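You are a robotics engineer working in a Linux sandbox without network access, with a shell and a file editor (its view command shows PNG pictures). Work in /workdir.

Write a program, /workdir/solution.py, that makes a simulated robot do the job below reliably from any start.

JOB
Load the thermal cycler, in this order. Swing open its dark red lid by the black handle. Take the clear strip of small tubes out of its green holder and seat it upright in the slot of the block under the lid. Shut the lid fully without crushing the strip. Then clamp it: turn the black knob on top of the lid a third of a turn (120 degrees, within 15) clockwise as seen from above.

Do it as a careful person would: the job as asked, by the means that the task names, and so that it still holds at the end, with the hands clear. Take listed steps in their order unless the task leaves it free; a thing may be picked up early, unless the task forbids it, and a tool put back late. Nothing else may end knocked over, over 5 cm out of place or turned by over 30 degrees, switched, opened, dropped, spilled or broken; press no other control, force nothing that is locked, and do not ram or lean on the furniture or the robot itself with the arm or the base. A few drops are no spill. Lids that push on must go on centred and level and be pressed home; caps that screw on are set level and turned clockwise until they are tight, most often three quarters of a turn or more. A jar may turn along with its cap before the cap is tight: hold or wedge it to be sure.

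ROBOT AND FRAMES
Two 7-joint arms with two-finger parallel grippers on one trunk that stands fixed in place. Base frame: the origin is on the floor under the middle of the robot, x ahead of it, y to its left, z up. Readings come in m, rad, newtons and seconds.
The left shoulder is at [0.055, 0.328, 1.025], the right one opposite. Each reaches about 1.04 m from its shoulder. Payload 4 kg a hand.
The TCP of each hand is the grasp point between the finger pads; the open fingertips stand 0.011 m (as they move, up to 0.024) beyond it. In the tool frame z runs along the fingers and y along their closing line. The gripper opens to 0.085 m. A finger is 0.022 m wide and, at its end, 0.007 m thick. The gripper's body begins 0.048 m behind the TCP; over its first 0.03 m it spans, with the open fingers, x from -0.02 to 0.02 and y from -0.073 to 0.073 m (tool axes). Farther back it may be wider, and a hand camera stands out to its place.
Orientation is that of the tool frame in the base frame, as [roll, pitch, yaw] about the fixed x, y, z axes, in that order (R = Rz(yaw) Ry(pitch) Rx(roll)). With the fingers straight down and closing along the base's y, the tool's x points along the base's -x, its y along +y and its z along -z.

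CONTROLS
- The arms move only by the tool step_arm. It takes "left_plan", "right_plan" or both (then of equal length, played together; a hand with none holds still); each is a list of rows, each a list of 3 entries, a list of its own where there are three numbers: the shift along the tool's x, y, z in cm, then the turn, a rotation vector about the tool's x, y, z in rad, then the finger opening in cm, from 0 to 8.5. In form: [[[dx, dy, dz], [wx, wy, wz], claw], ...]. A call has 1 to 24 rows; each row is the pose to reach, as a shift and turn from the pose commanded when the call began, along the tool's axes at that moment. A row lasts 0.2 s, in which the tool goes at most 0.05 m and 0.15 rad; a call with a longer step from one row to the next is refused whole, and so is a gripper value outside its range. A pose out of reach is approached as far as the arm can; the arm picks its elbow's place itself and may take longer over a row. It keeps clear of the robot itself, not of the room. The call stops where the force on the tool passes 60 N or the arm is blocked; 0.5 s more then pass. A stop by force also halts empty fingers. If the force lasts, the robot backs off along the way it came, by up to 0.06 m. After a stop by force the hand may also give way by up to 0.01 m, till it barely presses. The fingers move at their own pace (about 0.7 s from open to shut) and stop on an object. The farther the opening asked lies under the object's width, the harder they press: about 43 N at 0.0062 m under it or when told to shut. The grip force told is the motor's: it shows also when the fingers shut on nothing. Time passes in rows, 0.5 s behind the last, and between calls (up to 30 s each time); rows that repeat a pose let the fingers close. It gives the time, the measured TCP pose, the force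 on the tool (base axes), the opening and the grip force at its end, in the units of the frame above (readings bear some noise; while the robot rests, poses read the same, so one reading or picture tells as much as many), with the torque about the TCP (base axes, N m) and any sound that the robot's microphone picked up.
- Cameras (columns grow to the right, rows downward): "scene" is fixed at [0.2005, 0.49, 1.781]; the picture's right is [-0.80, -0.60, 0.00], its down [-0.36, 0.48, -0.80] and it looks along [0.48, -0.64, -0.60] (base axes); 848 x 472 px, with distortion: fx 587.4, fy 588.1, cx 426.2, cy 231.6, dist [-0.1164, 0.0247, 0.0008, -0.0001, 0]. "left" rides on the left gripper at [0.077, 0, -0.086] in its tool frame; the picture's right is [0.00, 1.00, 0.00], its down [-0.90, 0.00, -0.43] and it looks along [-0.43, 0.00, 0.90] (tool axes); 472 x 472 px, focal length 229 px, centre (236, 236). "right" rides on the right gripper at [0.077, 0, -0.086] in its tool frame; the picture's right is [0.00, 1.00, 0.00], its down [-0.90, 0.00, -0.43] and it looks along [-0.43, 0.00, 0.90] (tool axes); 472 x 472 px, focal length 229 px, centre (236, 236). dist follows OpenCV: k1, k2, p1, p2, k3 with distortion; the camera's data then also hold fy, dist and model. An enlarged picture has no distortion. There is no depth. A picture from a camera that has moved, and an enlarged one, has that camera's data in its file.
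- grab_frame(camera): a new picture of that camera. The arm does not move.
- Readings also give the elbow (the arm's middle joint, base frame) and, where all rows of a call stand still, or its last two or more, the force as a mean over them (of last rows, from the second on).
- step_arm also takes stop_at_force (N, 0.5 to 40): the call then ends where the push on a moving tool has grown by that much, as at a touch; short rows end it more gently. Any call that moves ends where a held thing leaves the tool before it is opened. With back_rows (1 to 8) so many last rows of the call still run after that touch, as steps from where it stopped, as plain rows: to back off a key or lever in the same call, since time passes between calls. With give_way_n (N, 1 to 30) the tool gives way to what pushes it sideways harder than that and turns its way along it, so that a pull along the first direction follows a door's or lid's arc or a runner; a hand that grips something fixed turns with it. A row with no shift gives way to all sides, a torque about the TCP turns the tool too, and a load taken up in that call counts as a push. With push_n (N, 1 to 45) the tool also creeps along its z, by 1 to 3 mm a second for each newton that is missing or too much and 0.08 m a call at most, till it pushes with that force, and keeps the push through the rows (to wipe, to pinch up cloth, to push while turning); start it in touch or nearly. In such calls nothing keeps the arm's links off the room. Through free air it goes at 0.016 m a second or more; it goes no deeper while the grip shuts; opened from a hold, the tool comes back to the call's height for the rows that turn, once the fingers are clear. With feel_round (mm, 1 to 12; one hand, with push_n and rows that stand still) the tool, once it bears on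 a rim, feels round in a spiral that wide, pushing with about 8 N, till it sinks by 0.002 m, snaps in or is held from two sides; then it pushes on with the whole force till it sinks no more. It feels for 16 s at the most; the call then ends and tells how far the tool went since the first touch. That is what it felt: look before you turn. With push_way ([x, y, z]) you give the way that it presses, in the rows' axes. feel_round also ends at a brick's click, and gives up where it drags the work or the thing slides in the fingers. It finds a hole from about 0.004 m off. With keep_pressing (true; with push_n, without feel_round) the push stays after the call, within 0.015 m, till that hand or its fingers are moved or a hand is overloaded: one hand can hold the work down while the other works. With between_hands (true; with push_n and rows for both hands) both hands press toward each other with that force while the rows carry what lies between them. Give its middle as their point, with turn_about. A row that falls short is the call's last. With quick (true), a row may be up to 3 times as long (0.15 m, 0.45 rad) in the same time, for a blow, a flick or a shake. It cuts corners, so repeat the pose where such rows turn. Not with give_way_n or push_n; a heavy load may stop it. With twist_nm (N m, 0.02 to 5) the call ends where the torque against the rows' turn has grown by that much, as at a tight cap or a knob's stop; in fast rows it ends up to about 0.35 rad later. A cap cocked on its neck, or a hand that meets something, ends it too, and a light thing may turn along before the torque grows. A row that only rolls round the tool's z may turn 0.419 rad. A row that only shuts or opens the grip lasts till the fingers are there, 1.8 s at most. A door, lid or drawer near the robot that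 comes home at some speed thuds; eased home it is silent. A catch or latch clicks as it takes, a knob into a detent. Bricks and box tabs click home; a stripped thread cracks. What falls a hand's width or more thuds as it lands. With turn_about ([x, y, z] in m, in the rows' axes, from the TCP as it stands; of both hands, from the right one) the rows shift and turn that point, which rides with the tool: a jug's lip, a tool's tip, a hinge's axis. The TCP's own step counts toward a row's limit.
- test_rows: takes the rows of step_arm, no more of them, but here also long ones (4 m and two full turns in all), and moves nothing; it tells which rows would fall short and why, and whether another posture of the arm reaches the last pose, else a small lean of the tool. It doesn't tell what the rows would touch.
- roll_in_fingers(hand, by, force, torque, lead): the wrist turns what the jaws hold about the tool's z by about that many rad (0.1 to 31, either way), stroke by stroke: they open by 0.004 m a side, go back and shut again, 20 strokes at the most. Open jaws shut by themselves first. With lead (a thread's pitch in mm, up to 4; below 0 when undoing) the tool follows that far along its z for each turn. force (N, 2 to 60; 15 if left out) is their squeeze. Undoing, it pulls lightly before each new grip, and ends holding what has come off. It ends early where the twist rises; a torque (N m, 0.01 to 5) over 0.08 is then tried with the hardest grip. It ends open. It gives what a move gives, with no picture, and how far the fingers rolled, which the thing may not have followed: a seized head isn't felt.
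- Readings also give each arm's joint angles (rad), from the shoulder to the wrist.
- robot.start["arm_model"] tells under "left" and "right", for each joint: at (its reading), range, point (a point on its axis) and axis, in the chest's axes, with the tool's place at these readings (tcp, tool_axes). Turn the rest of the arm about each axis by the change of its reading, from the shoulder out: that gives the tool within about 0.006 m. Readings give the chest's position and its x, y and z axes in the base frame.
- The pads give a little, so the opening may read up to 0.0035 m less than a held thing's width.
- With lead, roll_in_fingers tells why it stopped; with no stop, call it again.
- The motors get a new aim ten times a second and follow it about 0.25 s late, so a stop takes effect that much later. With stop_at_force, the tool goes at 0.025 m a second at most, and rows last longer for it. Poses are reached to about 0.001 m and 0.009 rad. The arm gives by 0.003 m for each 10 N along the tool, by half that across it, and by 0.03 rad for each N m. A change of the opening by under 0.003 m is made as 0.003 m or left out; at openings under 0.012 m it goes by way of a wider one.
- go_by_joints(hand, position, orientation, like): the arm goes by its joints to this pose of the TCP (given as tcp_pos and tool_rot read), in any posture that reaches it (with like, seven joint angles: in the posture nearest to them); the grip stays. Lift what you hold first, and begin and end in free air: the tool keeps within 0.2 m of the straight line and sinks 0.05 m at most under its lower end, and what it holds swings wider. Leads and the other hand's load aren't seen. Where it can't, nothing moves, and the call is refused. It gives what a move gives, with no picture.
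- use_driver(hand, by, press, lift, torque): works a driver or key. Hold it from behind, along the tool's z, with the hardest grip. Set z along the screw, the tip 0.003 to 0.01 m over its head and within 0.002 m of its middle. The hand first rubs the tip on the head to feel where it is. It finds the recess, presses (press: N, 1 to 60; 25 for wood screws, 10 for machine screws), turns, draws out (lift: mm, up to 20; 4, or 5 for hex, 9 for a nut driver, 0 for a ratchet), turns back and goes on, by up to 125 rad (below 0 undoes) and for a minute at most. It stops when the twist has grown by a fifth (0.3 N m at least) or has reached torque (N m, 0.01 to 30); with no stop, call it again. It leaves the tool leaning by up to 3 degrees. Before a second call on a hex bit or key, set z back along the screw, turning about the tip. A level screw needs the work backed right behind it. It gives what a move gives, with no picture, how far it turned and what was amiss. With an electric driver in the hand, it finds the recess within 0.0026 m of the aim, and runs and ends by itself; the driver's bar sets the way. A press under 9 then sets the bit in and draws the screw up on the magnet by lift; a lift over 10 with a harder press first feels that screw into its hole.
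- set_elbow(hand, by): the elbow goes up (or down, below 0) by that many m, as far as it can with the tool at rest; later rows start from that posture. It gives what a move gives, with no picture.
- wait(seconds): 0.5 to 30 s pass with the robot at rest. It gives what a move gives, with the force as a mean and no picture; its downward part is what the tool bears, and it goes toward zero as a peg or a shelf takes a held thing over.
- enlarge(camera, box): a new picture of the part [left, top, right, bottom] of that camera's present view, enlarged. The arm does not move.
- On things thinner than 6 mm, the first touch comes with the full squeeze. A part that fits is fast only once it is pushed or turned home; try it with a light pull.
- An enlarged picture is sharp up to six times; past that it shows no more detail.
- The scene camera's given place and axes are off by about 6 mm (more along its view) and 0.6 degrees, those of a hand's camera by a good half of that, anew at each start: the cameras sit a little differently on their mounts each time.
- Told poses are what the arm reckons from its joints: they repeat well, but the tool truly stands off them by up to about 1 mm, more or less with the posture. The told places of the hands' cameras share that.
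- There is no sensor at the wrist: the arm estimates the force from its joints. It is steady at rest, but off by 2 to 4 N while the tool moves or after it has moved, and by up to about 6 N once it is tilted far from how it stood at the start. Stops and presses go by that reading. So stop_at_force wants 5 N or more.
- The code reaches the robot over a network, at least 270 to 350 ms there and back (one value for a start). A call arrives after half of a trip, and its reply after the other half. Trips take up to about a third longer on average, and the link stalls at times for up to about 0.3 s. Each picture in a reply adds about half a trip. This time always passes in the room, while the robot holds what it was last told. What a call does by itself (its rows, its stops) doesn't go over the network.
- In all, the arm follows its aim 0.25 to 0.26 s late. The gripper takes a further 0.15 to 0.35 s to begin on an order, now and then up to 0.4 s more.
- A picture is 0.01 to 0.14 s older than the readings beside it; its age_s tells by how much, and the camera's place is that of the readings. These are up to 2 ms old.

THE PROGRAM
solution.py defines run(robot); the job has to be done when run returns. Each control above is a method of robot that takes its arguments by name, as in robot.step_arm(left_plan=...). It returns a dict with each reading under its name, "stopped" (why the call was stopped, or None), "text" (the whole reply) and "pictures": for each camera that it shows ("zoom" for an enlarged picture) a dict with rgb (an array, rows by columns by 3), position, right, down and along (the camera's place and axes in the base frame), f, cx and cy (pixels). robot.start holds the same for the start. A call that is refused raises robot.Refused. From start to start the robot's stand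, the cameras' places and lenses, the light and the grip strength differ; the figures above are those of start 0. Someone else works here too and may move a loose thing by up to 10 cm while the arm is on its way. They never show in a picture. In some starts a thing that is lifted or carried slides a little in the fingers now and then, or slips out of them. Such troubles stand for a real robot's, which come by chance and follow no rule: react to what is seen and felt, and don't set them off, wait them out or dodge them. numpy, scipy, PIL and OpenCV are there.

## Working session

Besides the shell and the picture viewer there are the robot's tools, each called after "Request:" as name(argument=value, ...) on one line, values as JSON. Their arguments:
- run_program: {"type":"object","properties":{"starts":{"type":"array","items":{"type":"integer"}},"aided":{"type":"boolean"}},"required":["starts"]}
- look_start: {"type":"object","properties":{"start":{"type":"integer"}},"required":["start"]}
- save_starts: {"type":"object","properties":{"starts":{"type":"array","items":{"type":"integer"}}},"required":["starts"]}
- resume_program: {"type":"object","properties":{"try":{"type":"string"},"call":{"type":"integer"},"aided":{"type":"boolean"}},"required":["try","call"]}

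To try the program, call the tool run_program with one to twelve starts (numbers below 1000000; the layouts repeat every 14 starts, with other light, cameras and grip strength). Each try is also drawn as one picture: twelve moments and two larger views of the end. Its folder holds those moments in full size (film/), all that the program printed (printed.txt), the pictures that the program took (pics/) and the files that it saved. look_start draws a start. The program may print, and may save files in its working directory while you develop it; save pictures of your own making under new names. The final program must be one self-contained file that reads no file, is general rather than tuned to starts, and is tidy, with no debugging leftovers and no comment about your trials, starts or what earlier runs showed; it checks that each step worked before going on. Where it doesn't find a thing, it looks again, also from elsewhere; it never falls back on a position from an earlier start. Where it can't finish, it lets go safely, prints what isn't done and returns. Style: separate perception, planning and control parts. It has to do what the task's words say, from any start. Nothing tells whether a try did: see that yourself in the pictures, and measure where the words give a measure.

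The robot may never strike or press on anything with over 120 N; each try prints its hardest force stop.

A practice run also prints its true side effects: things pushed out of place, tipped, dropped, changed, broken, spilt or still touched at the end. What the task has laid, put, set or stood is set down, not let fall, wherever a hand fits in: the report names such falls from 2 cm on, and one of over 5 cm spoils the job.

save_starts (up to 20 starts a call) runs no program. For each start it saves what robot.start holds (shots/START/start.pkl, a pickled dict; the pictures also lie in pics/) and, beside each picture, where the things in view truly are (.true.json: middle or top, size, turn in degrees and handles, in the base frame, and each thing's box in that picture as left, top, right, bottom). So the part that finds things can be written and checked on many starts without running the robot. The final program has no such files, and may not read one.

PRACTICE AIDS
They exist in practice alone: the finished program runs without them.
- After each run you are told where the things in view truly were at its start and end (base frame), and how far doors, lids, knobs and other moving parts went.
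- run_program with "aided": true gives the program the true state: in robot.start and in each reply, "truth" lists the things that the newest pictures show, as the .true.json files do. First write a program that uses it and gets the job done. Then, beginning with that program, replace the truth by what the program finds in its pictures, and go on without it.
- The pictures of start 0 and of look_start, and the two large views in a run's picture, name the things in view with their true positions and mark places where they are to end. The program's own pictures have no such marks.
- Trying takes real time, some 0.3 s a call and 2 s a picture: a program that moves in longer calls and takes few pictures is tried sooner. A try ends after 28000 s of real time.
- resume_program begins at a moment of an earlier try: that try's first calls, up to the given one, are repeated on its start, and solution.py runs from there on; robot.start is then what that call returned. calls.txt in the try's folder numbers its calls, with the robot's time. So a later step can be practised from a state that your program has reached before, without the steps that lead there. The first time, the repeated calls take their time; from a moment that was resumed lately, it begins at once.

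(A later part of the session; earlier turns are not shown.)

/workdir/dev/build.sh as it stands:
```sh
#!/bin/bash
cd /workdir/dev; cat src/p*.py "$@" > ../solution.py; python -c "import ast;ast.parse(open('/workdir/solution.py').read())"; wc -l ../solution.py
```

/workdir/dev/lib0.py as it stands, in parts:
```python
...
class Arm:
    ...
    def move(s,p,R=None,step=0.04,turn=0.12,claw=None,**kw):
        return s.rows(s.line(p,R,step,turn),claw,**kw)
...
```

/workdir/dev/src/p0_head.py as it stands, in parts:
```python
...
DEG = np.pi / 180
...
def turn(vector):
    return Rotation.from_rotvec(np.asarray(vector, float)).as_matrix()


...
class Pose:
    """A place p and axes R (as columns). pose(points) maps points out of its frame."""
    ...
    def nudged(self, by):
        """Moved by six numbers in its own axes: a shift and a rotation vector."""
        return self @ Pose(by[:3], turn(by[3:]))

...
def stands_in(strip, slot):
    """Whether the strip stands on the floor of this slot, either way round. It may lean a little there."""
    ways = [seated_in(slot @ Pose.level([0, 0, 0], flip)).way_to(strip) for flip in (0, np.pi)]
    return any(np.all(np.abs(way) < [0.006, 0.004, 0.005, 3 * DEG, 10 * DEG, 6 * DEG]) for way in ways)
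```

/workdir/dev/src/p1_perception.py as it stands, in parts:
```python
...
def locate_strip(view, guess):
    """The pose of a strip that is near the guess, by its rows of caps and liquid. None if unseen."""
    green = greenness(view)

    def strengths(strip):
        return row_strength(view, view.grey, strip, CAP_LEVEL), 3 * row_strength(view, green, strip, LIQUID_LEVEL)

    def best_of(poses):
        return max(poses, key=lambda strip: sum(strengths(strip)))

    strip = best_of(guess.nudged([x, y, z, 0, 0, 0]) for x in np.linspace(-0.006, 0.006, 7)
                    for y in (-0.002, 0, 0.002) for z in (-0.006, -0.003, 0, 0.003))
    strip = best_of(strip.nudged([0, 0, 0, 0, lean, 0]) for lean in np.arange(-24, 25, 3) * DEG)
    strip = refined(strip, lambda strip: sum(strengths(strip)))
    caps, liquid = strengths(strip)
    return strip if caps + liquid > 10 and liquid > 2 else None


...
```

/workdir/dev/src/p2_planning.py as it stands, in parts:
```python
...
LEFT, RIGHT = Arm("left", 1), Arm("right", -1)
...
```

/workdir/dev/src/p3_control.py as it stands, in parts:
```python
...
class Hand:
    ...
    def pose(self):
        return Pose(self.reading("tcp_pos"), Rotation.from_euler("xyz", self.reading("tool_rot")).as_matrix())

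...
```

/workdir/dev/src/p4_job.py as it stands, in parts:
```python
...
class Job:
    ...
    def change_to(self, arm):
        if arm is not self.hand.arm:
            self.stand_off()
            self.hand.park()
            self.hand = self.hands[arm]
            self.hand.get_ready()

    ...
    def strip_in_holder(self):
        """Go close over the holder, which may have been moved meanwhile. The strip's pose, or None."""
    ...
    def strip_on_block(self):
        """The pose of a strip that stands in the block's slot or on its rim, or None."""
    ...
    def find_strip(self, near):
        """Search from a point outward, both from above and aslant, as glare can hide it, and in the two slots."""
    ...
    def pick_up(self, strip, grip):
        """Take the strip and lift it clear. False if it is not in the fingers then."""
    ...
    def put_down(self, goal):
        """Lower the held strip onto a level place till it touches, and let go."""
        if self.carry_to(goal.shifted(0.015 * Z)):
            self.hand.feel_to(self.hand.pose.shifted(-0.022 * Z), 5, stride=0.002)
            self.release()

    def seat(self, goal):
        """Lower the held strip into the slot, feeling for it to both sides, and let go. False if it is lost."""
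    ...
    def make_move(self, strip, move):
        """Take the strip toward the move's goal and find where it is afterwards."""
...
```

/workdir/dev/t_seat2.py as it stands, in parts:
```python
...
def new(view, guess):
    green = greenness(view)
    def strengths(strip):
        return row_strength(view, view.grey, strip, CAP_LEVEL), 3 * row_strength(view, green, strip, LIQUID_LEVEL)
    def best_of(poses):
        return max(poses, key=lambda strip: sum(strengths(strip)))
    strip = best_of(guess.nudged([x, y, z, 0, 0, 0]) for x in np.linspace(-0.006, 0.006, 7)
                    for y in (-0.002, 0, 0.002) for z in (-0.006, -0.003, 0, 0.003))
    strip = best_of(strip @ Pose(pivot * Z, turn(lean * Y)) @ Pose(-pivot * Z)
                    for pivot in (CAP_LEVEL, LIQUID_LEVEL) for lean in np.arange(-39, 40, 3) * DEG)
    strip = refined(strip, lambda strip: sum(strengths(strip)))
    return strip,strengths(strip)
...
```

```bash
cd /workdir/dev; cat src/p4_job.py; cat e10.py hook.py rec.py
```

```text
# ----------------------------------------------------------------------------------- job

class Job:
    """The steps of the job. Each looks, acts and checks its result, or raises Unfinished."""

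    def __init__(self, robot):
        self.robot = robot
        self.hands = {arm: Hand(robot, arm) for arm in (LEFT, RIGHT)}
        self.hand = self.hands[LEFT]
        self.cycler = self.block = self.holder = None
        self.held = self.width = None  # The strip's pose in the tool's frame, and its width between the fingers.
        self.blocked = []  # Grips on the way to which the hand met something.

    @property
    def bench(self):
        return self.cycler.p[2] + BENCH_LEVEL

    @property
    def terrain(self):
        return Terrain(self.cycler, self.block, self.holder)

    def scene(self):
        return View(self.robot.grab_frame(camera="scene")["pictures"]["scene"])

    def rise(self):
        """Straight up, to where the hand is clear of all but the open lid."""
        lack = self.cycler.p[2] + 0.02 - self.hand.pose.p[2]
        if lack > 0.01:
            self.hand.go(self.hand.pose.shifted(lack * Z))

    def stand_off(self):
        """Draw back high over the bench and undo whatever turns the arm's joints have wound up."""
        self.rise()
        self.hand.go(self.hand.arm.ready)
        self.hand.get_ready()

    def change_to(self, arm):
        if arm is not self.hand.arm:
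            self.stand_off()
            self.hand.park()
            self.hand = self.hands[arm]
            self.hand.get_ready()

    def find_cycler(self):
        hand = self.hand
        self.hands[RIGHT].park()
        hand.get_ready()
        for survey in surveys() * 2:
            if not hand.is_at(survey):
                hand.go(survey)
            knob = find_knob(hand.look())
            if knob is None:
                continue
            views = []
            for pose in lid_views(knob, hand.mount):
                hand.go(pose)
                views.append(hand.look(knob - 0.04 * X, 0.135))
            found = locate_cycler(views)
            if found:
                self.cycler, hand.mount_error = found
                return
        raise Unfinished("the cycler was not found")

    # The lid

    def see_lid(self, expected):
        for angle in (expected, LID_OPEN / 2, LID_OPEN, 0):
            self.hand.go(backed(handle_grip(self.cycler, angle), 0.10), claw=0.028)
            measured = measure_lid(self.hand.look(lid_pose(self.cycler, angle)(HANDLE), 0.09), self.cycler)
            if measured is not None:
                return measured
        raise Unfinished("the lid's handle was not found")

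    def swing_lid(self, start, end):
        """Take the handle, swing the lid, let go and tell how far it then stands open."""
        hand, cycler = self.hand, self.cycler
        grip = handle_grip(cycler, start)
        hand.go(backed(grip, 0.04))
        hand.feel_to(grip, 10)
        hand.set_claw(0.004)
        if hand.holds(2 * HANDLE_RADIUS):
            near = max(end, min(start, 4 * DEG))
            if hand.follow(lid_swing(cycler, start, near)) and end < near:
                hand.follow(lid_swing(cycler, near, end), stop_at_force=15)
        hand.set_claw(0.028)
        hand.go(backed(hand.pose, 0.04), stride=0.02)
        return self.see_lid(max(end, 0))

    def open_lid(self):
        angle = self.see_lid(0)
        for _ in range(3):
            angle = self.swing_lid(angle, LID_OPEN)
            if angle > LID_OPEN - 6 * DEG:
                return
        raise Unfinished("the lid does not stay open")

    def shut_lid(self):
        angle = self.see_lid(LID_OPEN)
        for _ in range(3):
            angle = self.swing_lid(angle, -1.5 * DEG)
            if angle < 0.8 * DEG:
                return
        raise Unfinished("the lid does not shut under a gentle push")

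    # Finding the strip

    def travel(self, pose, claw=OPEN):
        """Take the empty hand to a pose, over the open cycler and the holder."""
        hand = self.hand
        hand.go(*self.terrain.route(hand.arm, [hand.pose, pose], hand_points(OPEN), 0.02), claw=claw)

    def find_block(self):
        slot = self.cycler(BLOCK_TOP)
        for heading, back, up in ((0, 0.08, 0.10), (-20, 0.06, 0.07), (20, 0.10, 0.12)):
            self.hand.go(looking_at(slot, self.cycler.yaw + heading * DEG, back, up), claw=OPEN)
            block = locate_block(self.hand.look(slot, 0.075), self.cycler)
            if block:
                self.hand.go(self.hand.pose.shifted(-0.12 * self.cycler.R[:, 0]))
                return block
        raise Unfinished("the block was not found")

    def see_holder_near(self, point):
        """The holder's pose if it is whole in view from over this point, else None."""
        self.rise()
        self.hand.go(looking_at(np.r_[point[:2], self.bench], 0, 0.05, 0.20), claw=OPEN)
        for guess, whole in green_patches(self.hand.look(), self.bench):
            holder = whole and locate_holder(self.hand.look(guess.p, 0.085), guess)
            if holder:
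                return turned_away(holder)
        return None

    def find_holder(self):
        def views():
            yield self.hand.look()
            yield self.scene()
            for survey in surveys():
                self.rise()
                self.hand.go(survey)
                yield self.hand.look()

        for view in views():
            for patch, _ in green_patches(view, self.bench)[:2]:
                holder = self.see_holder_near(patch.p)
                if holder:
                    return holder
        raise Unfinished("the green holder was not found")

    def strip_in_holder(self):
        """Go close over the holder, which may have been moved meanwhile. The strip's pose, or None."""
        for _ in range(5):
            self.travel(looking_at(self.holder.p, self.holder.yaw, 0.005, 0.065))
            view = self.hand.look(self.holder.p, 0.075)
            expected, seen = self.holder, locate_holder(view, self.holder)
            self.holder = seen or self.see_holder_near(expected.p) or self.find_holder()
            if np.linalg.norm(self.holder.p - expected.p) < 0.004:
                return locate_strip(view, seated_in(self.holder))
        raise Unfinished("the green holder does not stay in one place")

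    def strip_on_block(self):
        """The pose of a strip that stands in the block's slot or on its rim, or None."""
        for back, up in ((0.0, 0.06), (0.03, 0.08)):
            self.travel(looking_at(self.block.p, self.block.yaw, back, up))
            view = self.hand.look(self.block.p, 0.07)
            for height in (0, SLOT_DEPTH):
                strip = locate_strip(view, seated_in(self.block).shifted(height * Z))
                if strip:
                    return strip
        return None

    def strip_near(self, spot, pitch):
        """The pose of a strip that lies or stands in the open near this spot, or None."""
        hand, terrain = self.hand, self.terrain
        self.travel(terrain.viewpoint(spot, pitch, 10 * DEG, hand.mount))
        row = find_tube_row(hand.look(spot, 0.14), self.cycler, spot, 0.16)
        if row is None:
            return None
        views = [hand.look(row.p, 0.065)]
        for aside in (40, -20):
            self.travel(terrain.viewpoint(row.p, 25 * DEG, aside * DEG, hand.mount))
            views.append(hand.look(row.p, 0.065))
        strip = locate_fallen_strip(views, row, terrain.can_rest)
        return strip and terrain.settled(strip)

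    def find_strip(self, near):
        """Search from a point outward, both from above and aslant, as glare can hide it, and in the two slots."""
        slots = [(self.block, self.strip_on_block), (self.holder, self.strip_in_holder)]
        for spot, pitch in product(self.terrain.search_spots(near), (45 * DEG, 20 * DEG)):
            strip = self.strip_near(spot, pitch)
            for slot, look_into in slots:
                point, reach = (spot, 0.08) if strip is None else (strip.p, 0.03)
                if np.linalg.norm((point - slot.p)[:2]) < reach and (strip is None or is_upright(strip)):
                    strip = look_into() or strip
            if strip and (stands_in(strip, self.block) or next_move(strip, self.terrain, self.blocked)):
                return strip
        raise Unfinished("the strip was not found where a hand can take it")

    # Moving the strip

    def still_holds(self):
        if not self.hand.holds(self.width):
            self.held = None
        return self.held is not None

    def see_held(self):
        """Note how the strip sits in the fingers now."""
        expected = self.hand.pose @ self.held
        strip = locate_strip(self.hand.look(expected.p, 0.06), expected)
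        if strip:
            slide = expected.way_to(strip)
            if abs(slide[4]) < 7 * DEG:
                slide[3:] /= 2  # Glints on the clear strip blur small turns.
            self.held = self.held.nudged(slide)

    def pick_up(self, strip, grip):
        """Take the strip and lift it clear. False if it is not in the fingers then."""
        hand = self.hand
        self.width = grip.width
        self.travel(grip.tool.shifted(LIFT * Z), opening_for(grip.width))
        in_place = hand.feel_to(grip.tool, 6)
        if not in_place:
            self.blocked.append(grip.tool)
        elif stands_in(strip, self.holder):
            seen = locate_strip(hand.look(strip.p, 0.06), strip)
            in_place = seen and np.linalg.norm(seen.p - strip.p) < 0.005
        if in_place:
            hand.set_claw(grip.width - 0.004)
            self.held = hand.pose.inverse() @ grip.tool @ grip.held
        hand.follow([hand.pose.shifted(LIFT * Z)], stride=0.01)
        return self.still_holds()

    def carry_to(self, goal):
        """Bring the held strip to a pose. False if it is lost on the way."""
        hand = self.hand
        for _ in range(2):
            route = self.terrain.carry_route(hand.arm, hand.pose @ self.held, goal, self.held, self.width)
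            arrived = hand.follow(route)
            if not self.still_holds() or arrived:
                return self.held is not None
            if hand.reply["stopped"]:
                raise Unfinished(hand.reply["stopped"])
            self.stand_off()
        raise Unfinished("the arm could not carry the strip on")

    def release(self):
        self.hand.set_claw(opening_for(self.width))
        self.held = None
        self.hand.go(self.hand.pose.shifted(LIFT * Z), stride=0.01)

    def put_down(self, goal):
        """Lower the held strip onto a level place till it touches, and let go."""
        if self.carry_to(goal.shifted(0.015 * Z)):
            self.hand.feel_to(self.hand.pose.shifted(-0.022 * Z), 5, stride=0.002)
            self.release()

    def seat(self, goal):
        """Lower the held strip into the slot, feeling for it to both sides, and let go. False if it is lost."""
        hand = self.hand

        def holding_at(aside, height):
            return goal @ Pose([aside, 0, height]) @ self.held.inverse()

        self.see_held()
        if not self.carry_to(goal.shifted(LIFT * Z)):
            return False
        self.see_held()
        for aside in (0, 0.002, -0.002, 0.004, -0.004):
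            hand.follow([holding_at(aside, 0.02)])
            if not self.still_holds():
                return False
            self.see_held()
            hand.follow([holding_at(aside, 0.015)])
            hand.feel_to(holding_at(aside, -0.003), 6, stride=0.002)
            if goal.inverse()((hand.pose @ self.held).p)[2] < SLOT_DEPTH / 2:
                break
        self.release()
        return True

    def make_move(self, strip, move):
        """Take the strip toward the move's goal and find where it is afterwards."""
        self.change_to(move.arm)
        over_slot = False
        if self.pick_up(strip, move.grip):
            if stands_in(move.goal, self.block):
                over_slot = self.seat(move.goal)
            else:
                self.put_down(move.goal)
        last_place = self.hand.pose.p
        self.change_to(LEFT)
        seen = self.strip_on_block() if over_slot else None
        return seen or self.find_strip(last_place)

    def load_strip(self):
        """Bring the strip into the block from wherever it is, by way of new grips if it has slipped or fallen."""
        self.block = self.find_block()
        self.holder = self.find_holder()
        strip = self.strip_in_holder() or self.find_strip(self.holder.p)
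        for _ in range(12):
            move = next_move(strip, self.terrain, self.blocked)
            if move is None:
                raise Unfinished("the strip lies where neither hand can take it")
            strip = self.make_move(strip, move)
            self.stand_off()
            if stands_in(strip, self.block):
                return
        raise Unfinished("the strip could not be seated")

    # The knob

    def see_knob(self):
        for heading, back, up in ((0, 0.03, 0.075), (-25, 0.06, 0.09), (15, 0.08, 0.12)):
            self.hand.go(looking_at(self.cycler.p, self.cycler.yaw + heading * DEG, back, up), claw=0.065)
            knob = measure_knob(self.hand.look(self.cycler.p, 0.06), self.cycler)
            if knob:
                return knob
        raise Unfinished("the knob's pointer was not found")

    def clamp_lid(self):
        hand = self.hand
        hand.go(hand.pose.shifted(0.08 * Z))
        first = knob = self.see_knob()
        for stroke in range(6):
            rest = wrap(KNOB_TURN - (first.yaw - knob.yaw))
            if abs(rest) < 5 * DEG or stroke == 5:
                break
            start = self.cycler.yaw + 15 * DEG
            headings = np.linspace(start, start - np.clip(rest - 1.5 * DEG, -15 * DEG, 62 * DEG), 15)
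            grips = [knob_grip(self.cycler.p, heading) for heading in headings]
            hand.go(grips[0].shifted(0.03 * Z))
            hand.feel_to(grips[0], 8)
            hand.set_claw(2 * KNOB_RADIUS - 0.009)
            if hand.holds(2 * KNOB_RADIUS):
                hand.follow(grips[1:])
            hand.set_claw(0.065)
            hand.go(hand.pose.shifted(0.035 * Z), stride=0.02)
            knob = self.see_knob()
        if abs(rest) > 12 * DEG:
            raise Unfinished(f"the knob is {rest / DEG:.0f} degrees short of its third of a turn")

    def withdraw(self):
        self.hand.go(self.hand.pose.shifted(0.03 * Z - 0.15 * X))

    def let_go(self):
        """Set down a held strip, open the fingers and draw them back."""
        hand = self.hand
        if self.held is not None and self.still_holds():
            height = self.terrain.gap((hand.pose @ self.held)(STRIP_POINTS))
            hand.feel_to(hand.pose.shifted(-(height + 0.005) * Z), 5, stride=0.004)
        hand.set_claw(opening_for(hand.reading("gripper_width")))
        hand.feel_to(backed(hand.pose, 0.05), 10)


def run(robot):
    job = Job(robot)
    steps = [("find the cycler", job.find_cycler), ("open the lid", job.open_lid), ("seat the strip", job.load_strip),
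             ("shut the lid", job.shut_lid), ("turn the knob", job.clamp_lid), ("clear the hand", job.withdraw)]
    for done, (_, step) in enumerate(steps):
        try:
            step()
        except (Unfinished, robot.Refused) as reason:
            print(f"Stopped: {reason}. Not done: {', '.join(name for name, _ in steps[done:])}.")
            job.let_go()
            return
    print("The strip is seated, and the lid is shut and clamped.")

_SEED,_WHEN,_DROPS=7,(0.36,0.50),1
_n={'fh':0,'sh':0}
_fh,_sh=Job.find_holder,Job.strip_in_holder
def _off(self,lo,hi):
    rng=_H['rng']; a=rng.uniform(np.pi*0.75,np.pi*2); d=rng.uniform(lo,hi)
    v=d*np.array([np.cos(a),np.sin(a),0]); v[0]=max(v[0],-0.04); _log('##### belief off by',v*1000); return v
def _find_holder(self):
    h=_fh(self); _n['fh']+=1
    return h if _n['fh']>1 else Pose.level(h.p+_off(self,0.06,0.10),h.yaw+0.3)
def _strip_in_holder(self):
    s=_sh(self); _n['sh']+=1
    if _n['sh']>1 or s is None: return s
    v=_off(self,0.015,0.08); self.holder=self.holder.shifted(v); return s.shifted(v)
Job.find_holder,Job.strip_in_holder=_find_holder,_strip_in_holder
def _stop(self): raise Unfinished('dev end')
Job.shut_lid=_stop

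# ---- development only: let the strip go at some point of a carry
_H=dict(rng=None,drops=0,lift=None)
def _hook(rec,name,where,kw):
    if _H['rng'] is None:
        _H['rng']=np.random.default_rng(int(abs(rec.start['pictures']['scene']['position'][0])*1e5)+_SEED)
        _H['at']=_H['rng'].uniform(*_WHEN)
    if name!='step_arm' or 'left_plan' not in kw or _H['drops']>=_DROPS or not where.endswith('carry_to'): return
    plan=kw['left_plan']; P=np.array([[0,0,0]]+[r[0] for r in plan])/100
    d=np.cumsum(np.linalg.norm(np.diff(P,axis=0),axis=1))
    if d[-1]<_H['at']: _H['at']-=d[-1]; return
    row=int(np.argmax(d>=_H['at']))
    kw['left_plan']=[[r[0],r[1],r[2] if i<row-2 else 8.5] for i,r in enumerate(plan[:row+1])]
    _log('##### DROP at row',row,'of',len(plan))
    _H['drops']+=1; _H['at']=_H['rng'].uniform(*_WHEN)
    return kw


# ---- development recorder (never part of the final file)
import pickle as _pk, sys as _sys, builtins as _bi, traceback as _tb
np.set_printoptions(precision=1, suppress=True, linewidth=200)
def _log(*a):
    with open('log.txt','a') as f: _bi.print(*a, file=f)
def _where():
    f=_sys._getframe(2); names=[]
    while f:
        if isinstance(f.f_locals.get('self'),Job) and not f.f_code.co_name.startswith('<'): names.append(f.f_code.co_name)
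        f=f.f_back
    return '/'.join(names[::-1])
class _Rec:
    def __init__(s,robot): s._r=robot; s.start=robot.start; s.Refused=robot.Refused; s.n=0; s.shots=[]; s.last=robot.start
    def __getattr__(s,name):
        def call(**kw):
            s.n+=1; w=_where()
            if '_hook' in globals(): kw=_hook(s,name,w,kw) or kw
            try: rep=getattr(s._r,name)(**kw)
            except s.Refused as e:
                _log(s.n,w,name,'REFUSED',e); raise
            if rep.get('pictures') and name in('grab_frame','enlarge'):
                cam=list(rep['pictures'])[0]
                s.shots.append(dict(tag=f'{s.n} {w}',n=s.n,cam=kw['camera'],pic=rep['pictures'][cam],truth=rep.get('truth'),last={k:v for k,v in s.last.items() if k.startswith(('left','right'))}))
                tr=[(t['centre'],t['yaw'],t['tilt']) for t in rep.get('truth') or [] if t['name']=='reaction tube strip']
                _log(s.n,w,name,kw['camera'],*tr)
            elif 'left_tcp_pos' in rep:
                s.last=rep; k='right' if ('right_plan' in kw or kw.get('hand')=='right') else 'left'
                ex=[l for l in rep['text'].split('\n') if l.startswith('heard')]
                _log(s.n,w,k[0],'t%.0f'%rep['time_s'],np.array(rep[k+'_tcp_pos'])*1000,'F',np.array(rep[k+'_wrist_force']),'Tz %.2f'%rep[k+'_torque'][2],'w %.1f'%(rep[k+'_gripper_width']*1000),rep[k+'_gripper_force'],(rep['stopped'] or '')[:32],*ex,'Q',np.array(rep[k+'_joint angles']))
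            else: _log(s.n,w,name,rep.get('text','')[:200])
            return rep
        return call
def _show(v):
    if isinstance(v,Pose): return f'{v.p*1000} r{Rotation.from_matrix(v.R).as_rotvec()/DEG}'
    if isinstance(v,Move): return f'MOVE {v.arm.side} w{v.grip.width} sk{v.grip.skew/DEG:.0f} e{v.effort:.2f} grip {v.grip.tool.p*1000} z{v.grip.tool.R[:,2]} x{v.grip.tool.R[:,0]} goal {v.goal.p*1000} up{v.goal.R[:,2]}'
    if isinstance(v,(tuple,list)): return '('+', '.join(_show(x) for x in v)+')'
    if isinstance(v,np.ndarray): return str(v*1000)
    if isinstance(v,float): return '%.1f deg'%(v/DEG)
    return str(v)
def _spy(name):
    f=globals()[name]
    def g(*a,**k):
        r=f(*a,**k); _log('     =',name,_show(r)); return r
    globals()[name]=g
for _n in ('locate_cycler','measure_lid','measure_knob','locate_block','locate_holder','locate_strip','find_tube_row','locate_fallen_strip','next_move'):
    if _n in globals(): _spy(_n)
_settled=Terrain.settled
def _s2(self,st):
    r=_settled(self,st); _log('     = settled middle',r(-0.015*Z)*1000,'up',np.round(r.R[:,2],2).tolist(),'from',st(-0.015*Z)*1000,np.round(st.R[:,2],2).tolist()); return r
Terrain.settled=_s2
_run=run
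def run(robot):
    r=_Rec(robot)
    try: _run(r)
    finally: _pk.dump(r.shots,open('shots.pkl','wb'))
```

```bash
cd /workdir/dev; cp -r src old/src_v4; python - <<'E'
p='src/p1_perception.py'; s=open(p).read()
old="""    strip = best_of(strip.nudged([0, 0, 0, 0, lean, 0]) for lean in np.arange(-24, 25, 3) * DEG)
"""
new="""    strip = best_of(strip @ Pose(pivot * Z, turn(lean * Y)) @ Pose(-pivot * Z)
                    for pivot in (CAP_LEVEL, LIQUID_LEVEL) for lean in np.arange(-39, 40, 3) * DEG)
"""
assert old in s; s=s.replace(old,new)
open(p,'w').write(s)
p='src/p4_job.py'; s=open(p).read()
old=s[s.index("    def make_move"):s.index("    def load_strip")]
new='''    def make_move(self, strip, move):
        """Take the strip toward the move's goal and find where it is afterwards."""
        self.change_to(move.arm)
        look_first = None
        if not self.pick_up(strip, move.grip):
            look_first = stands_in(strip, self.holder) and self.strip_in_holder
        elif stands_in(move.goal, self.block):
            look_first = self.seat(move.goal) and self.strip_on_block
        else:
            self.put_down(move.goal)
        last_place = self.hand.pose.p
        self.change_to(LEFT)
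        return (look_first and look_first()) or self.find_strip(last_place)

'''
s=s.replace(old,new).replace("for _ in range(12):\n            move","for _ in range(20):\n            move")
open(p,'w').write(s)
E
cat t_seat2.py | head -60; cat lg2 lg3; ./build.sh rec.py hook.py e10.py
```

```text
from t_seat import *
from multiprocessing import Pool
def new(view, guess):
    green = greenness(view)
    def strengths(strip):
        return row_strength(view, view.grey, strip, CAP_LEVEL), 3 * row_strength(view, green, strip, LIQUID_LEVEL)
    def best_of(poses):
        return max(poses, key=lambda strip: sum(strengths(strip)))
    strip = best_of(guess.nudged([x, y, z, 0, 0, 0]) for x in np.linspace(-0.006, 0.006, 7)
                    for y in (-0.002, 0, 0.002) for z in (-0.006, -0.003, 0, 0.003))
    strip = best_of(strip @ Pose(pivot * Z, turn(lean * Y)) @ Pose(-pivot * Z)
                    for pivot in (CAP_LEVEL, LIQUID_LEVEL) for lean in np.arange(-39, 40, 3) * DEG)
    strip = refined(strip, lambda strip: sum(strengths(strip)))
    return strip,strengths(strip)
def job(r):
    c,m=calib(r); out=[]; rng=np.random.default_rng(len(r)+sum(map(ord,r)))
    for s in shots(r):
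        kind=s['tag'].split('/')[-1]
        if kind not in ('strip_on_block','strip_in_holder','pick_up','see_held'): continue
        v=View(s['pic'],m); t=th(s['truth'],'reaction tube strip')
        if not t or t['tilt']>40: continue
        tp=true_pose(t); u=v.project(tp.p)
        if np.abs(u-236).max()>120: continue
        if kind=='see_held': kind+=('_hi' if t['centre'][2]>1 else '_lo')
        for lean in (0,rng.uniform(-30,30)):
            piv=rng.uniform(-0.03,0); g=true_pose({**t,'tilt':0})@Pose(piv*Z+rng.normal(0,0.001,3),turn(lean*DEG*Y))@Pose(-piv*Z)
            o=locate_strip(v,g); n,st=new(v,g)
            e=lambda p:(np.nan,np.nan) if p is None else (abs(np.arccos(p.R[2,2])/DEG-t['tilt']),1000*np.linalg.norm((p(-0.015*Z)-t['centre'])[:2]))
            out.append((kind,r,s['n'],lean!=0,t['tilt'],*e(o),*e(n),*st))
    return out
if __name__=='__main__':
    with Pool(2) as p: R=[x for o in p.map(job,allruns(*sys.argv[1:])) for x in o]
    pickle.dump(R,open('/tmp/R.pkl','wb'))
    for k in sorted({x[0] for x in R}):
      for ln in (False,True):
        A=np.array([x[4:] for x in R if x[0]==k and x[3]==ln],float); ok=(A[:,5]+A[:,6]>10)&(A[:,6]>2); bad=lambda a,b:(a>10)|(b>4)
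        print(k.ljust(16),'lean' if ln else 'near',len(A),'old none',np.isnan(A[:,1]).sum(),'bad',bad(A[:,1],A[:,2]).sum(),'| new none',(~ok).sum(),'bad',(bad(A[:,3],A[:,4])&ok).sum(),'caps good min',np.sort(A[ok&~bad(A[:,3],A[:,4]),5])[:3].round(1),'caps bad',np.sort(A[ok&bad(A[:,3],A[:,4]),5]).round(1)[-6:])
#!/bin/bash
# short log of the strip phase: lg2 run
awk '/load_strip/{on=1} on' /workdir/runs/$1/log.txt | grep -v 'locate_holder\|locate_block\|locate_fallen\|find_tube_row \[' | awk '/strip_near enlarge/{t=$0; next} /settled/{print t} /travel l/ && !/force|block/{next} {print}' | sed 's/load_strip\///; s/enlarge left//; s/Tz [-0-9.]* //; s/ Q .*//; s/  */ /g' | cut -c1-150
#!/bin/bash
# very short log after the first drop
./lg2 $1 | awk '/DROP/{on=1} /shut_lid/{exit} on' | sed 's/make_move\///; s/find_strip\///' | grep -v 'change_to\|stand_off\|release\|strip_on_block\|locate_strip None' | sed 's/ F \[[^]]*\]//; s/ from \[.*//' | cut -c1-130
1357 ../solution.py
```

```bash
cd /workdir/dev; python - <<'E'
p='src/p4_job.py'; s=open(p).read()
old=s[s.index("    def make_move"):s.index("    def load_strip")]
new='''    def make_move(self, strip, move):
        """Take the strip toward the move's goal and find where it is afterwards."""
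        self.change_to(move.arm)
        taken, over_slot, seen = self.pick_up(strip, move.grip), False, None
        if taken and stands_in(move.goal, self.block):
            over_slot = self.seat(move.goal)
        elif taken:
            self.put_down(move.goal)
        last_place = self.hand.pose.p
        self.change_to(LEFT)
        if over_slot:
            seen = self.strip_on_block()
        elif not taken and stands_in(strip, self.holder):
            seen = self.strip_in_holder()
        return seen or self.find_strip(last_place)

'''
s=s.replace(old,new)
open(p,'w').write(s)
E
./build.sh rec.py hook.py e10.py; ls ../runs | tail -20
```

```text
1359 ../solution.py
022_start8
022_start9
023_start10
023_start11
023_start12
023_start13
023_start2
023_start3
023_start5
023_start6
024_start12
024_start13
024_start15
024_start16
024_start17
024_start18
025_start19
025_start20
025_start21
025_start22
```

Request:
run_program(starts=[20,22,21,23], aided=true)

```text
start 20: the program ran to its end; ended at 281 s after 129 calls; force stops 0; side effects: none; picture: runs/026_start20/film.png
truly, at the start (base frame, m): cycler lid middle [0.849, 0.09, 1.078], turned to -0.0 degrees (shut 0.0, open 95.0); reaction tube strip middle [0.56, -0.15, 0.929], turned -90.0 degrees; cycler clamp knob middle [0.85, 0.09, 1.108], turned to 0.0 degrees (shut 0.0, open 120.0); cuvette middle [0.59, 0.332, 0.939], turned -90.0 degrees; cuvette middle [0.59, 0.368, 0.939], turned -90.0 degrees; cuvette middle [0.59, 0.296, 0.939], turned -90.0 degrees; cuvette middle [0.59, 0.404, 0.939], turned -90.0 degrees; cuvette rack middle [0.59, 0.35, 0.921], turned -90.0 degrees; strip holder middle [0.56, -0.15, 0.917], turned -90.0 degrees; cycler cycles dial middle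 [0.643, 0.17, 0.981], turned to 0.0 degrees (shut 0.0, open 120.0); cycler start button middle [0.652, 0.095, 0.98], slid to -0.0 (shut 0.0, open 0.004); gel tank volts dial middle [0.72, -0.475, 0.985], turned to 0.0 degrees (shut 0.0, open 120.0); gel tank lid middle [0.745, -0.35, 0.976], turned to -0.0 degrees (shut 0.0, open 105.0); cycler stop button middle [0.652, 0.045, 0.98], slid to -0.0 (shut 0.0, open 0.004); gel tank run button middle [0.72, -0.54, 0.978], slid to -0.0 (shut 0.0, open 0.004)
truly, at the end (base frame, m): cycler lid middle [0.972, 0.09, 1.168], turned to 77.4 degrees (shut 0.0, open 95.0); reaction tube strip middle [0.839, 0.089, 1.058], turned -90.0 degrees; cycler block top [0.84, 0.09, 1.043], turned -90.0 degrees; cycler cycles dial middle [0.643, 0.17, 0.981], turned to 0.0 degrees (shut 0.0, open 120.0); cycler start button middle [0.652, 0.095, 0.98], slid to -0.0 (shut 0.0, open 0.004); cycler stop button middle [0.652, 0.045, 0.98], slid to -0.0 (shut 0.0, open 0.004); cycler power switch middle [0.653, -0.008, 0.983], turned to 7.0 degrees (shut -7.0, open 7.0); gel tray middle [0.59, -0.71, 0.925], turned -90.0 degrees
truly, parts that move: cycler lid turns from 0 (shut) to 95 (open) degrees: -0 at the start, -0 to 77.4 on the way, 77.4 at the end; cycler clamp knob turns from 0 (shut) to 120 (open) degrees: 0 at the start, 0 to 0 on the way, 0 at the end; cycler cycles dial turns from 0 (shut) to 120 (open) degrees: 0 at the start, 0 to 0 on the way, 0 at the end; cycler start button slides from 0 (shut) to 4 (open) mm: -0 at the start, -0 to -0 on the way, -0 at the end; gel tank volts dial turns from 0 (shut) to 120 (open) degrees: 0 at the start, 0 to 0 on the way, 0 at the end; gel tank lid turns from 0 (shut) to 105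 (open) degrees: -0 at the start, -0 to -0 on the way, -0 at the end; cycler stop button slides from 0 (shut) to 4 (open) mm: -0 at the start, -0 to -0 on the way, -0 at the end; gel tank run button slides from 0 (shut) to 4 (open) mm: -0 at the start, -0 to -0 on the way, -0 at the end
Stopped: dev end. Not done: shut the lid, turn the knob, clear the hand.

start 22: the program ran to its end; ended at 135 s after 72 calls; force stops 0; side effects: none; picture: runs/026_start22/film.png
truly, at the start (base frame, m): cycler lid middle [0.899, 0.14, 1.078], turned to -0.0 degrees (shut 0.0, open 95.0); reaction tube strip middle [0.61, -0.1, 0.929], turned -90.0 degrees; cycler clamp knob middle [0.9, 0.14, 1.108], turned to 0.0 degrees (shut 0.0, open 120.0); cuvette middle [0.64, 0.346, 0.939], turned -90.0 degrees; cuvette middle [0.64, 0.382, 0.939], turned -90.0 degrees; cuvette middle [0.64, 0.418, 0.939], turned -90.0 degrees; cuvette rack middle [0.64, 0.4, 0.921], turned -90.0 degrees; cuvette middle [0.64, 0.454, 0.939], turned -90.0 degrees; cycler cycles dial middle [0.693, 0.22, 0.981], turned to 0.0 degrees (shut 0.0, open 120.0); strip holder middle [0.61, -0.1, 0.917], turned -90.0 degrees; cycler start button middle [0.702, 0.145, 0.98], slid to -0.0 (shut 0.0, open 0.004); gel tank volts dial middle [0.77, -0.425, 0.985], turned to 0.0 degrees (shut 0.0, open 120.0); cycler stop button middle [0.702, 0.095, 0.98], slid to -0.0 (shut 0.0, open 0.004); photometer power switch middle [0.696, 0.58, 0.97], turned to 7.0 degrees (shut -7.0, open 7.0); gel tank lid middle [0.795, -0.3, 0.976], turned to -0.0 degrees (shut 0.0, open 105.0)
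truly, at the end (base frame, m): cycler lid middle [1.02, 0.14, 1.168], turned to 76.4 degrees (shut 0.0, open 95.0); reaction tube strip middle [0.891, 0.141, 1.058], turned -90.0 degrees; cycler block top [0.89, 0.14, 1.043], turned -90.0 degrees; cycler start button middle [0.702, 0.145, 0.98], slid to -0.0 (shut 0.0, open 0.004); cycler cycles dial middle [0.693, 0.22, 0.981], turned to 0.0 degrees (shut 0.0, open 120.0); cycler stop button middle [0.702, 0.095, 0.98], slid to -0.0 (shut 0.0, open 0.004); cycler power switch middle [0.703, 0.042, 0.983], turned to 7.0 degrees (shut -7.0, open 7.0); gel tray middle [0.64, -0.66, 0.925], turned -90.0 degrees
truly, parts that move: cycler lid turns from 0 (shut) to 95 (open) degrees: -0 at the start, -0 to 76.4 on the way, 76.4 at the end; cycler clamp knob turns from 0 (shut) to 120 (open) degrees: 0 at the start, 0 to 0 on the way, 0 at the end; cycler cycles dial turns from 0 (shut) to 120 (open) degrees: 0 at the start, 0 to 0 on the way, 0 at the end; cycler start button slides from 0 (shut) to 4 (open) mm: -0 at the start, -0 to -0 on the way, -0 at the end; gel tank volts dial turns from 0 (shut) to 120 (open) degrees: 0 at the start, 0 to 0 on the way, 0 at the end; cycler stop button slides from 0 (shut) to 4 (open) mm: -0 at the start, -0 to -0 on the way, -0 at the end; photometer power switch turns from -7 (shut) to 7 (open) degrees: 7 at the start, 7 to 7 on the way, 7 at the end; gel tank lid turns from 0 (shut) to 105 (open) degrees: -0 at the start, -0 to -0 on the way, -0 at the end
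Stopped: dev end. Not done: shut the lid, turn the knob, clear the hand.

start 21: the program ran to its end; ended at 168 s after 87 calls; force stops 0; side effects: none; picture: runs/026_start21/film.png
truly, at the start (base frame, m): cycler lid middle [0.899, 0.09, 1.078], turned to -0.0 degrees (shut 0.0, open 95.0); reaction tube strip middle [0.61, -0.15, 0.929], turned -90.0 degrees; cycler clamp knob middle [0.9, 0.09, 1.108], turned to 0.0 degrees (shut 0.0, open 120.0); cuvette middle [0.64, 0.332, 0.939], turned -90.0 degrees; cuvette middle [0.64, 0.368, 0.939], turned -90.0 degrees; cuvette middle [0.64, 0.296, 0.939], turned -90.0 degrees; cuvette middle [0.64, 0.404, 0.939], turned -90.0 degrees; cuvette rack middle [0.64, 0.35, 0.921], turned -90.0 degrees; strip holder middle [0.61, -0.15, 0.917], turned -90.0 degrees; cycler cycles dial middle [0.693, 0.17, 0.981], turned to 0.0 degrees (shut 0.0, open 120.0); photometer power switch middle [0.696, 0.53, 0.97], turned to 7.0 degrees (shut -7.0, open 7.0); cycler start button middle [0.702, 0.095, 0.98], slid to -0.0 (shut 0.0, open 0.004); gel tank volts dial middle [0.77, -0.475, 0.985], turned to 0.0 degrees (shut 0.0, open 120.0); gel tank lid middle [0.795, -0.35, 0.976], turned to -0.0 degrees (shut 0.0, open 105.0)
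truly, at the end (base frame, m): cycler lid middle [1.019, 0.09, 1.168], turned to 76.3 degrees (shut 0.0, open 95.0); reaction tube strip middle [0.89, 0.09, 1.058], turned -90.0 degrees; cycler block top [0.89, 0.09, 1.043], turned -90.0 degrees; cycler cycles dial middle [0.693, 0.17, 0.981], turned to 0.0 degrees (shut 0.0, open 120.0); cycler start button middle [0.702, 0.095, 0.98], slid to -0.0 (shut 0.0, open 0.004); cycler stop button middle [0.702, 0.045, 0.98], slid to -0.0 (shut 0.0, open 0.004); cycler power switch middle [0.703, -0.008, 0.983], turned to 7.0 degrees (shut -7.0, open 7.0); cuvette middle [0.64, 0.296, 0.939], turned -90.0 degrees; cuvette middle [0.64, 0.332, 0.939], turned -90.0 degrees
truly, parts that move: cycler lid turns from 0 (shut) to 95 (open) degrees: -0 at the start, -0 to 76.3 on the way, 76.3 at the end; cycler clamp knob turns from 0 (shut) to 120 (open) degrees: 0 at the start, 0 to 0 on the way, 0 at the end; cycler cycles dial turns from 0 (shut) to 120 (open) degrees: 0 at the start, 0 to 0 on the way, 0 at the end; photometer power switch turns from -7 (shut) to 7 (open) degrees: 7 at the start, 7 to 7 on the way, 7 at the end; cycler start button slides from 0 (shut) to 4 (open) mm: -0 at the start, -0 to -0 on the way, -0 at the end; gel tank volts dial turns from 0 (shut) to 120 (open) degrees: 0 at the start, 0 to 0 on the way, 0 at the end; gel tank lid turns from 0 (shut) to 105 (open) degrees: -0 at the start, -0 to -0 on the way, -0 at the end; cycler stop button slides from 0 (shut) to 4 (open) mm: -0 at the start, -0 to -0 on the way, -0 at the end
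Stopped: dev end. Not done: shut the lid, turn the knob, clear the hand.

start 23: the program ran to its end; ended at 430 s after 178 calls; force stops 0; side effects: none; picture: runs/026_start23/film.png
truly, at the start (base frame, m): cycler lid middle [0.849, 0.09, 1.078], turned to -0.0 degrees (shut 0.0, open 95.0); reaction tube strip middle [0.56, -0.15, 0.929], turned -90.0 degrees; cycler clamp knob middle [0.85, 0.09, 1.108], turned to 0.0 degrees (shut 0.0, open 120.0); cuvette middle [0.59, 0.332, 0.939], turned -90.0 degrees; cuvette middle [0.59, 0.368, 0.939], turned -90.0 degrees; cuvette middle [0.59, 0.296, 0.939], turned -90.0 degrees; cuvette middle [0.59, 0.404, 0.939], turned -90.0 degrees; cuvette rack middle [0.59, 0.35, 0.921], turned -90.0 degrees; strip holder middle [0.56, -0.15, 0.917], turned -90.0 degrees; cycler cycles dial middle [0.643, 0.17, 0.981], turned to 0.0 degrees (shut 0.0, open 120.0); cycler start button middle [0.652, 0.095, 0.98], slid to -0.0 (shut 0.0, open 0.004); gel tank volts dial middle [0.72, -0.475, 0.985], turned to 0.0 degrees (shut 0.0, open 120.0); gel tank lid middle [0.745, -0.35, 0.976], turned to -0.0 degrees (shut 0.0, open 105.0); cycler stop button middle [0.652, 0.045, 0.98], slid to -0.0 (shut 0.0, open 0.004); gel tank run button middle [0.72, -0.54, 0.978], slid to -0.0 (shut 0.0, open 0.004)
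truly, at the end (base frame, m): cycler lid middle [0.97, 0.09, 1.168], turned to 76.6 degrees (shut 0.0, open 95.0); reaction tube strip middle [0.839, 0.09, 1.058], turned 91.0 degrees; cycler block top [0.84, 0.09, 1.043], turned -90.0 degrees; cycler cycles dial middle [0.643, 0.17, 0.981], turned to 0.0 degrees (shut 0.0, open 120.0); cycler start button middle [0.652, 0.095, 0.98], slid to -0.0 (shut 0.0, open 0.004); cycler stop button middle [0.652, 0.045, 0.98], slid to -0.0 (shut 0.0, open 0.004); cycler power switch middle [0.653, -0.008, 0.983], turned to 7.0 degrees (shut -7.0, open 7.0); gel tray middle [0.59, -0.71, 0.925], turned -90.0 degrees
truly, parts that move: cycler lid turns from 0 (shut) to 95 (open) degrees: -0 at the start, -0 to 76.6 on the way, 76.6 at the end; cycler clamp knob turns from 0 (shut) to 120 (open) degrees: 0 at the start, 0 to 0 on the way, 0 at the end; cycler cycles dial turns from 0 (shut) to 120 (open) degrees: 0 at the start, 0 to 0 on the way, 0 at the end; cycler start button slides from 0 (shut) to 4 (open) mm: -0 at the start, -0 to -0 on the way, -0 at the end; gel tank volts dial turns from 0 (shut) to 120 (open) degrees: 0 at the start, 0 to 0 on the way, 0 at the end; gel tank lid turns from 0 (shut) to 105 (open) degrees: -0 at the start, -0 to -0 on the way, -0 at the end; cycler stop button slides from 0 (shut) to 4 (open) mm: -0 at the start, -0 to -0 on the way, -0 at the end; gel tank run button slides from 0 (shut) to 4 (open) mm: -0 at the start, -0 to -0 on the way, -0 at the end
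Stopped: dev end. Not done: shut the lid, turn the knob, clear the hand.
```

```bash
cd /workdir/dev; for s in 20 23; do echo == $s; ./lg3 026_start$s | grep -v 'find_tube_row None' | head -110; done
```

```text
== 20
##### DROP at row 17 of 24
61 seat/carry_to l t116 [ 779.7 -3.3 1192.6] w 85.2 0.0 heard: thud, thud
84 strip_near ([0.713, -0.153, 0.913], 118.0, 90)
 = settled middle [ 713.3 -153.6 913.6] up [-0.88, -0.47, -0.0]
 = next_move MOVE left w0.03 sk0 e1.07 grip [ 719.3 -164.8 935.9] z[ 0.3 -0.6 -0.7] x[ 0.3 -0.6 0.7] goal [543.2 57. 913.6] up[-0.
 = next_move MOVE left w0.03 sk0 e1.07 grip [ 719.3 -164.8 935.9] z[ 0.3 -0.6 -0.7] x[ 0.3 -0.6 0.7] goal [543.2 57. 913.6] up[-0.
89 pick_up l t190 [ 718.6 -165.3 935.8] w 60.1 0.0 
90 pick_up l t192 [ 718.4 -165.5 935.4] w 30.0 16.4 
91 pick_up l t194 [ 718.5 -165.7 965.5] w 30.0 16.5 
92 put_down/carry_to l t198 [560.2 63.5 949.7] w 30.0 16.0 
93 put_down l t201 [560.9 63.1 935.2] w 30.0 16.5 stopped in row 11 (left hand): t
94 put_down l t203 [560.7 63. 935.2] w 30.0 17.0 stopped in row 4 (left hand): th
103 strip_near ([0.55, 0.07, 0.913], 150.0, 90)
 = settled middle [551.5 69.4 913.6] up [-0.51, -0.86, 0.0]
 = next_move MOVE left w0.076 sk0 e0.73 grip [546.1 60.1 929.3] z[ 0.3 0.4 -0.9] x[-0.4 -0.7 -0.5] goal [ 841.2 89.2 1073.7] up[0.
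 = next_move MOVE left w0.076 sk0 e0.73 grip [546.1 60.1 929.3] z[ 0.3 0.4 -0.9] x[-0.4 -0.7 -0.5] goal [ 841.2 89.2 1073.7] up[0.
109 pick_up l t242 [545.7 60. 929.4] w 85.2 0.0 
110 pick_up l t244 [545.8 59.9 929.9] w 76.0 16.6 
111 pick_up l t246 [545.7 60.4 960.5] w 76.0 16.5 
112 seat/see_held ([0.551, 0.07, 0.943], 150.0, 90)
 = locate_strip [545.2 58.1 940.9] r[ 50.7 -86. 45. ]
113 seat/carry_to l t252 [ 527.7 -133.9 968.9] w 76.0 16.4 
114 seat/carry_to l t258 [ 819.5 90.9 1100. ] w 76.0 16.6 
115 seat/carry_to l t259 [ 822. 88.4 1100.5] w 76.0 16.4 
116 seat/see_held ([0.84, 0.09, 1.092], -90.0, 3)
 = locate_strip [ 841.7 89. 1106.5] r[ -0.8 -0.1 179.7]
117 seat l t261 [ 821.4 89.5 1088. ] w 76.0 16.5 
118 seat/see_held ([0.839, 0.09, 1.08], -90.0, 3)
 = locate_strip [ 840.3 89.6 1094.1] r[ -3.7 0.3 179.6]
119 seat l t262 [ 822.5 89.1 1082.6] w 76.0 16.9 
120 seat l t265 [ 821.8 88.7 1070. ] w 76.0 16.9 stopped in row 9 (left hand): th
121 seat l t267 [ 822. 88.8 1069.9] w 76.0 16.9 
 = locate_strip [ 841.2 89. 1073.8] r[-0.3 -0. -0.2]
128 let_go l t278 [ 550.2 150. 1300.2] w 85.2 0.1 
129 let_go l t281 [ 508.9 149.3 1329.1] w 85.2 0.1 
== 23
##### DROP at row 18 of 24
63 seat/carry_to l t105 [ 675.1 -136. 1116.1] w 71.2 0.0 stopped in row 11 (left hand): t heard: thud
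70 strip_near ([0.64, -0.144, 0.913], -94.0, 90)
 = settled middle [ 641. -145.4 913.7] up [-1.0, 0.06, -0.0]
 = next_move MOVE left w0.076 sk0 e1.04 grip [ 625.5 -144.4 929.3] z[ 0.7 -0. -0.7] x[ 0.7 -0. 0.7] goal [539.8 58.5 913.7] up[-0.
 = next_move MOVE left w0.076 sk0 e1.04 grip [ 625.5 -144.4 929.3] z[ 0.7 -0. -0.7] x[ 0.7 -0. 0.7] goal [539.8 58.5 913.7] up[-0.
75 pick_up l t147 [ 625.3 -144.9 928.9] w 85.2 0.1 
76 pick_up l t148 [ 625.4 -144.7 929.4] w 76.0 20.1 
77 pick_up l t150 [ 625.9 -144. 959.8] w 76.0 19.3 
78 put_down/carry_to l t153 [539.2 58. 943.8] w 76.0 19.7 
79 put_down l t156 [539.3 57.3 929.5] w 76.0 20.0 stopped in row 10 (left hand): t
80 put_down l t157 [539.3 57.2 929.4] w 76.0 19.7 stopped in row 3 (left hand): th
93 strip_near ([0.55, 0.069, 0.913], -45.0, 90)
 = settled middle [553.6 64.7 911. ] up [-0.62, -0.6, -0.5]
 = next_move None
100 strip_near ([0.55, 0.069, 0.913], -45.0, 90)
 = settled middle [550.4 67.5 913.7] up [-0.72, -0.69, 0.0]
 = next_move MOVE left w0.076 sk0 e0.85 grip [542.6 60. 929.4] z[ 0.4 0.3 -0.9] x[-0.6 -0.6 -0.5] goal [ 840.6 89.3 1073.9] up[0. 
 = next_move MOVE left w0.076 sk0 e0.85 grip [542.6 60. 929.4] z[ 0.4 0.3 -0.9] x[-0.6 -0.6 -0.5] goal [ 840.6 89.3 1073.9] up[0. 
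106 pick_up l t226 [542.5 59.6 928.9] w 85.2 0.0 
107 pick_up l t228 [542.1 59.9 929.5] w 76.0 19.5 
108 pick_up l t229 [542.9 59.6 960.1] w 76.0 20.0 
109 seat/see_held ([0.551, 0.068, 0.944], -45.0, 90)
 = locate_strip [540.5 56.5 941.1] r[ 37.3 -89.8 33.9]
110 seat/carry_to l t234 [529.6 -70.3 969.5] w 72.4 0.0 stopped in row 18 (left hand): t
117 strip_near ([0.57, -0.046, 0.913], 24.0, 90)
 = settled middle [569.6 -45.1 913.8] up [0.43, -0.9, -0.0]
 = next_move MOVE left w0.03 sk0 e0.84 grip [563.2 -48.2 936.8] z[ 0.6 0.3 -0.8] x[0.7 0.3 0.6] goal [542.9 56.1 913.7] up[-0.5 -0
 = next_move MOVE left w0.03 sk0 e0.84 grip [563.2 -48.2 936.8] z[ 0.6 0.3 -0.8] x[0.7 0.3 0.6] goal [542.9 56.1 913.7] up[-0.5 -0
122 pick_up l t282 [563. -47.9 937.2] w 60.4 0.1 
123 pick_up l t284 [563.6 -48.4 937.6] w 30.0 19.8 
124 pick_up l t286 [562.9 -48.2 967.1] w 30.0 19.4 
125 put_down/carry_to l t289 [544.5 72. 952.1] w 30.0 19.8 
126 put_down l t292 [544.4 71.6 937.9] w 30.0 19.3 stopped in row 11 (left hand): t
127 put_down l t293 [544.4 71.5 938. ] w 30.0 19.5 stopped in row 3 (left hand): th
138 strip_near ([0.55, 0.069, 0.913], -31.0, 90)
 = settled middle [550.5 67.6 913.8] up [-0.55, -0.83, 0.0]
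 = next_move MOVE left w0.076 sk0 e0.74 grip [544.5 58.6 929.4] z[ 0.3 0.4 -0.9] x[-0.5 -0.7 -0.5] goal [ 840.6 89.3 1073.9] up[0.
 = next_move MOVE left w0.076 sk0 e0.74 grip [544.5 58.6 929.4] z[ 0.3 0.4 -0.9] x[-0.5 -0.7 -0.5] goal [ 840.6 89.3 1073.9] up[0.
144 pick_up l t338 [544.1 58.7 929. ] w 85.2 0.1 
145 pick_up l t339 [544. 58.6 929.3] w 76.4 16.1 
146 pick_up l t340 [543.9 58.9 959.1] w 76.4 16.5 
147 seat/see_held ([0.55, 0.069, 0.943], -31.0, 90)
 = locate_strip [543.2 56.4 940.8] r[ 47.8 -84.3 44.9]
148 seat/carry_to l t347 [ 526.2 -135.4 968.9] w 76.4 16.5 
149 seat/carry_to l t352 [ 822.4 88.5 1101.9] w 76.4 16.3 
150 seat/carry_to l t353 [ 822.5 89.4 1100.4] w 76.4 16.3 
151 seat/see_held ([0.839, 0.09, 1.09], 90.0, 2)
 = locate_strip [ 840.4 88.6 1104.2] r[ 2.2 -0.8 -179.7]
152 seat l t355 [ 823.1 89.3 1090.1] w 72.4 0.1 stopped in row 1 (left hand): th
159 strip_near ([0.839, 0.09, 1.058], 91.0, 0)
 = settled middle [ 831.6 88.7 1058.4] up [-1.0, -0.01, 0.0]
 = next_move MOVE left w0.076 sk0 e1.18 grip [ 812.9 88.5 1073.3] z[ 0.8 0. -0.6] x[0.6 0. 0.8] goal [539.8 58.5 913.7] up[-0.7 -0
 = next_move MOVE left w0.076 sk0 e1.18 grip [ 812.9 88.5 1073.3] z[ 0.8 0. -0.6] x[0.6 0. 0.8] goal [539.8 58.5 913.7] up[-0.7 -0
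163 pick_up l t394 [ 812.6 89.1 1073.4] w 85.2 0.1 
164 pick_up l t395 [ 813. 89.1 1073.8] w 72.4 0.1 
165 pick_up l t398 [ 813.3 88.2 1102. ] w 72.4 0.0 
172 strip_near ([0.839, 0.09, 1.058], 91.0, 0)
 = settled middle [ 839. 88.4 1062.6] up [-0.1, 0.0, 0.99]
 = locate_strip [ 840. 88.5 1076.2] r[-0.1 -1. 0.4]
177 let_go l t427 [ 550.2 149.5 1299.4] w 85.2 0.0 
178 let_go l t430 [ 509.5 149.8 1328. ] w 85.2 0.1 
```

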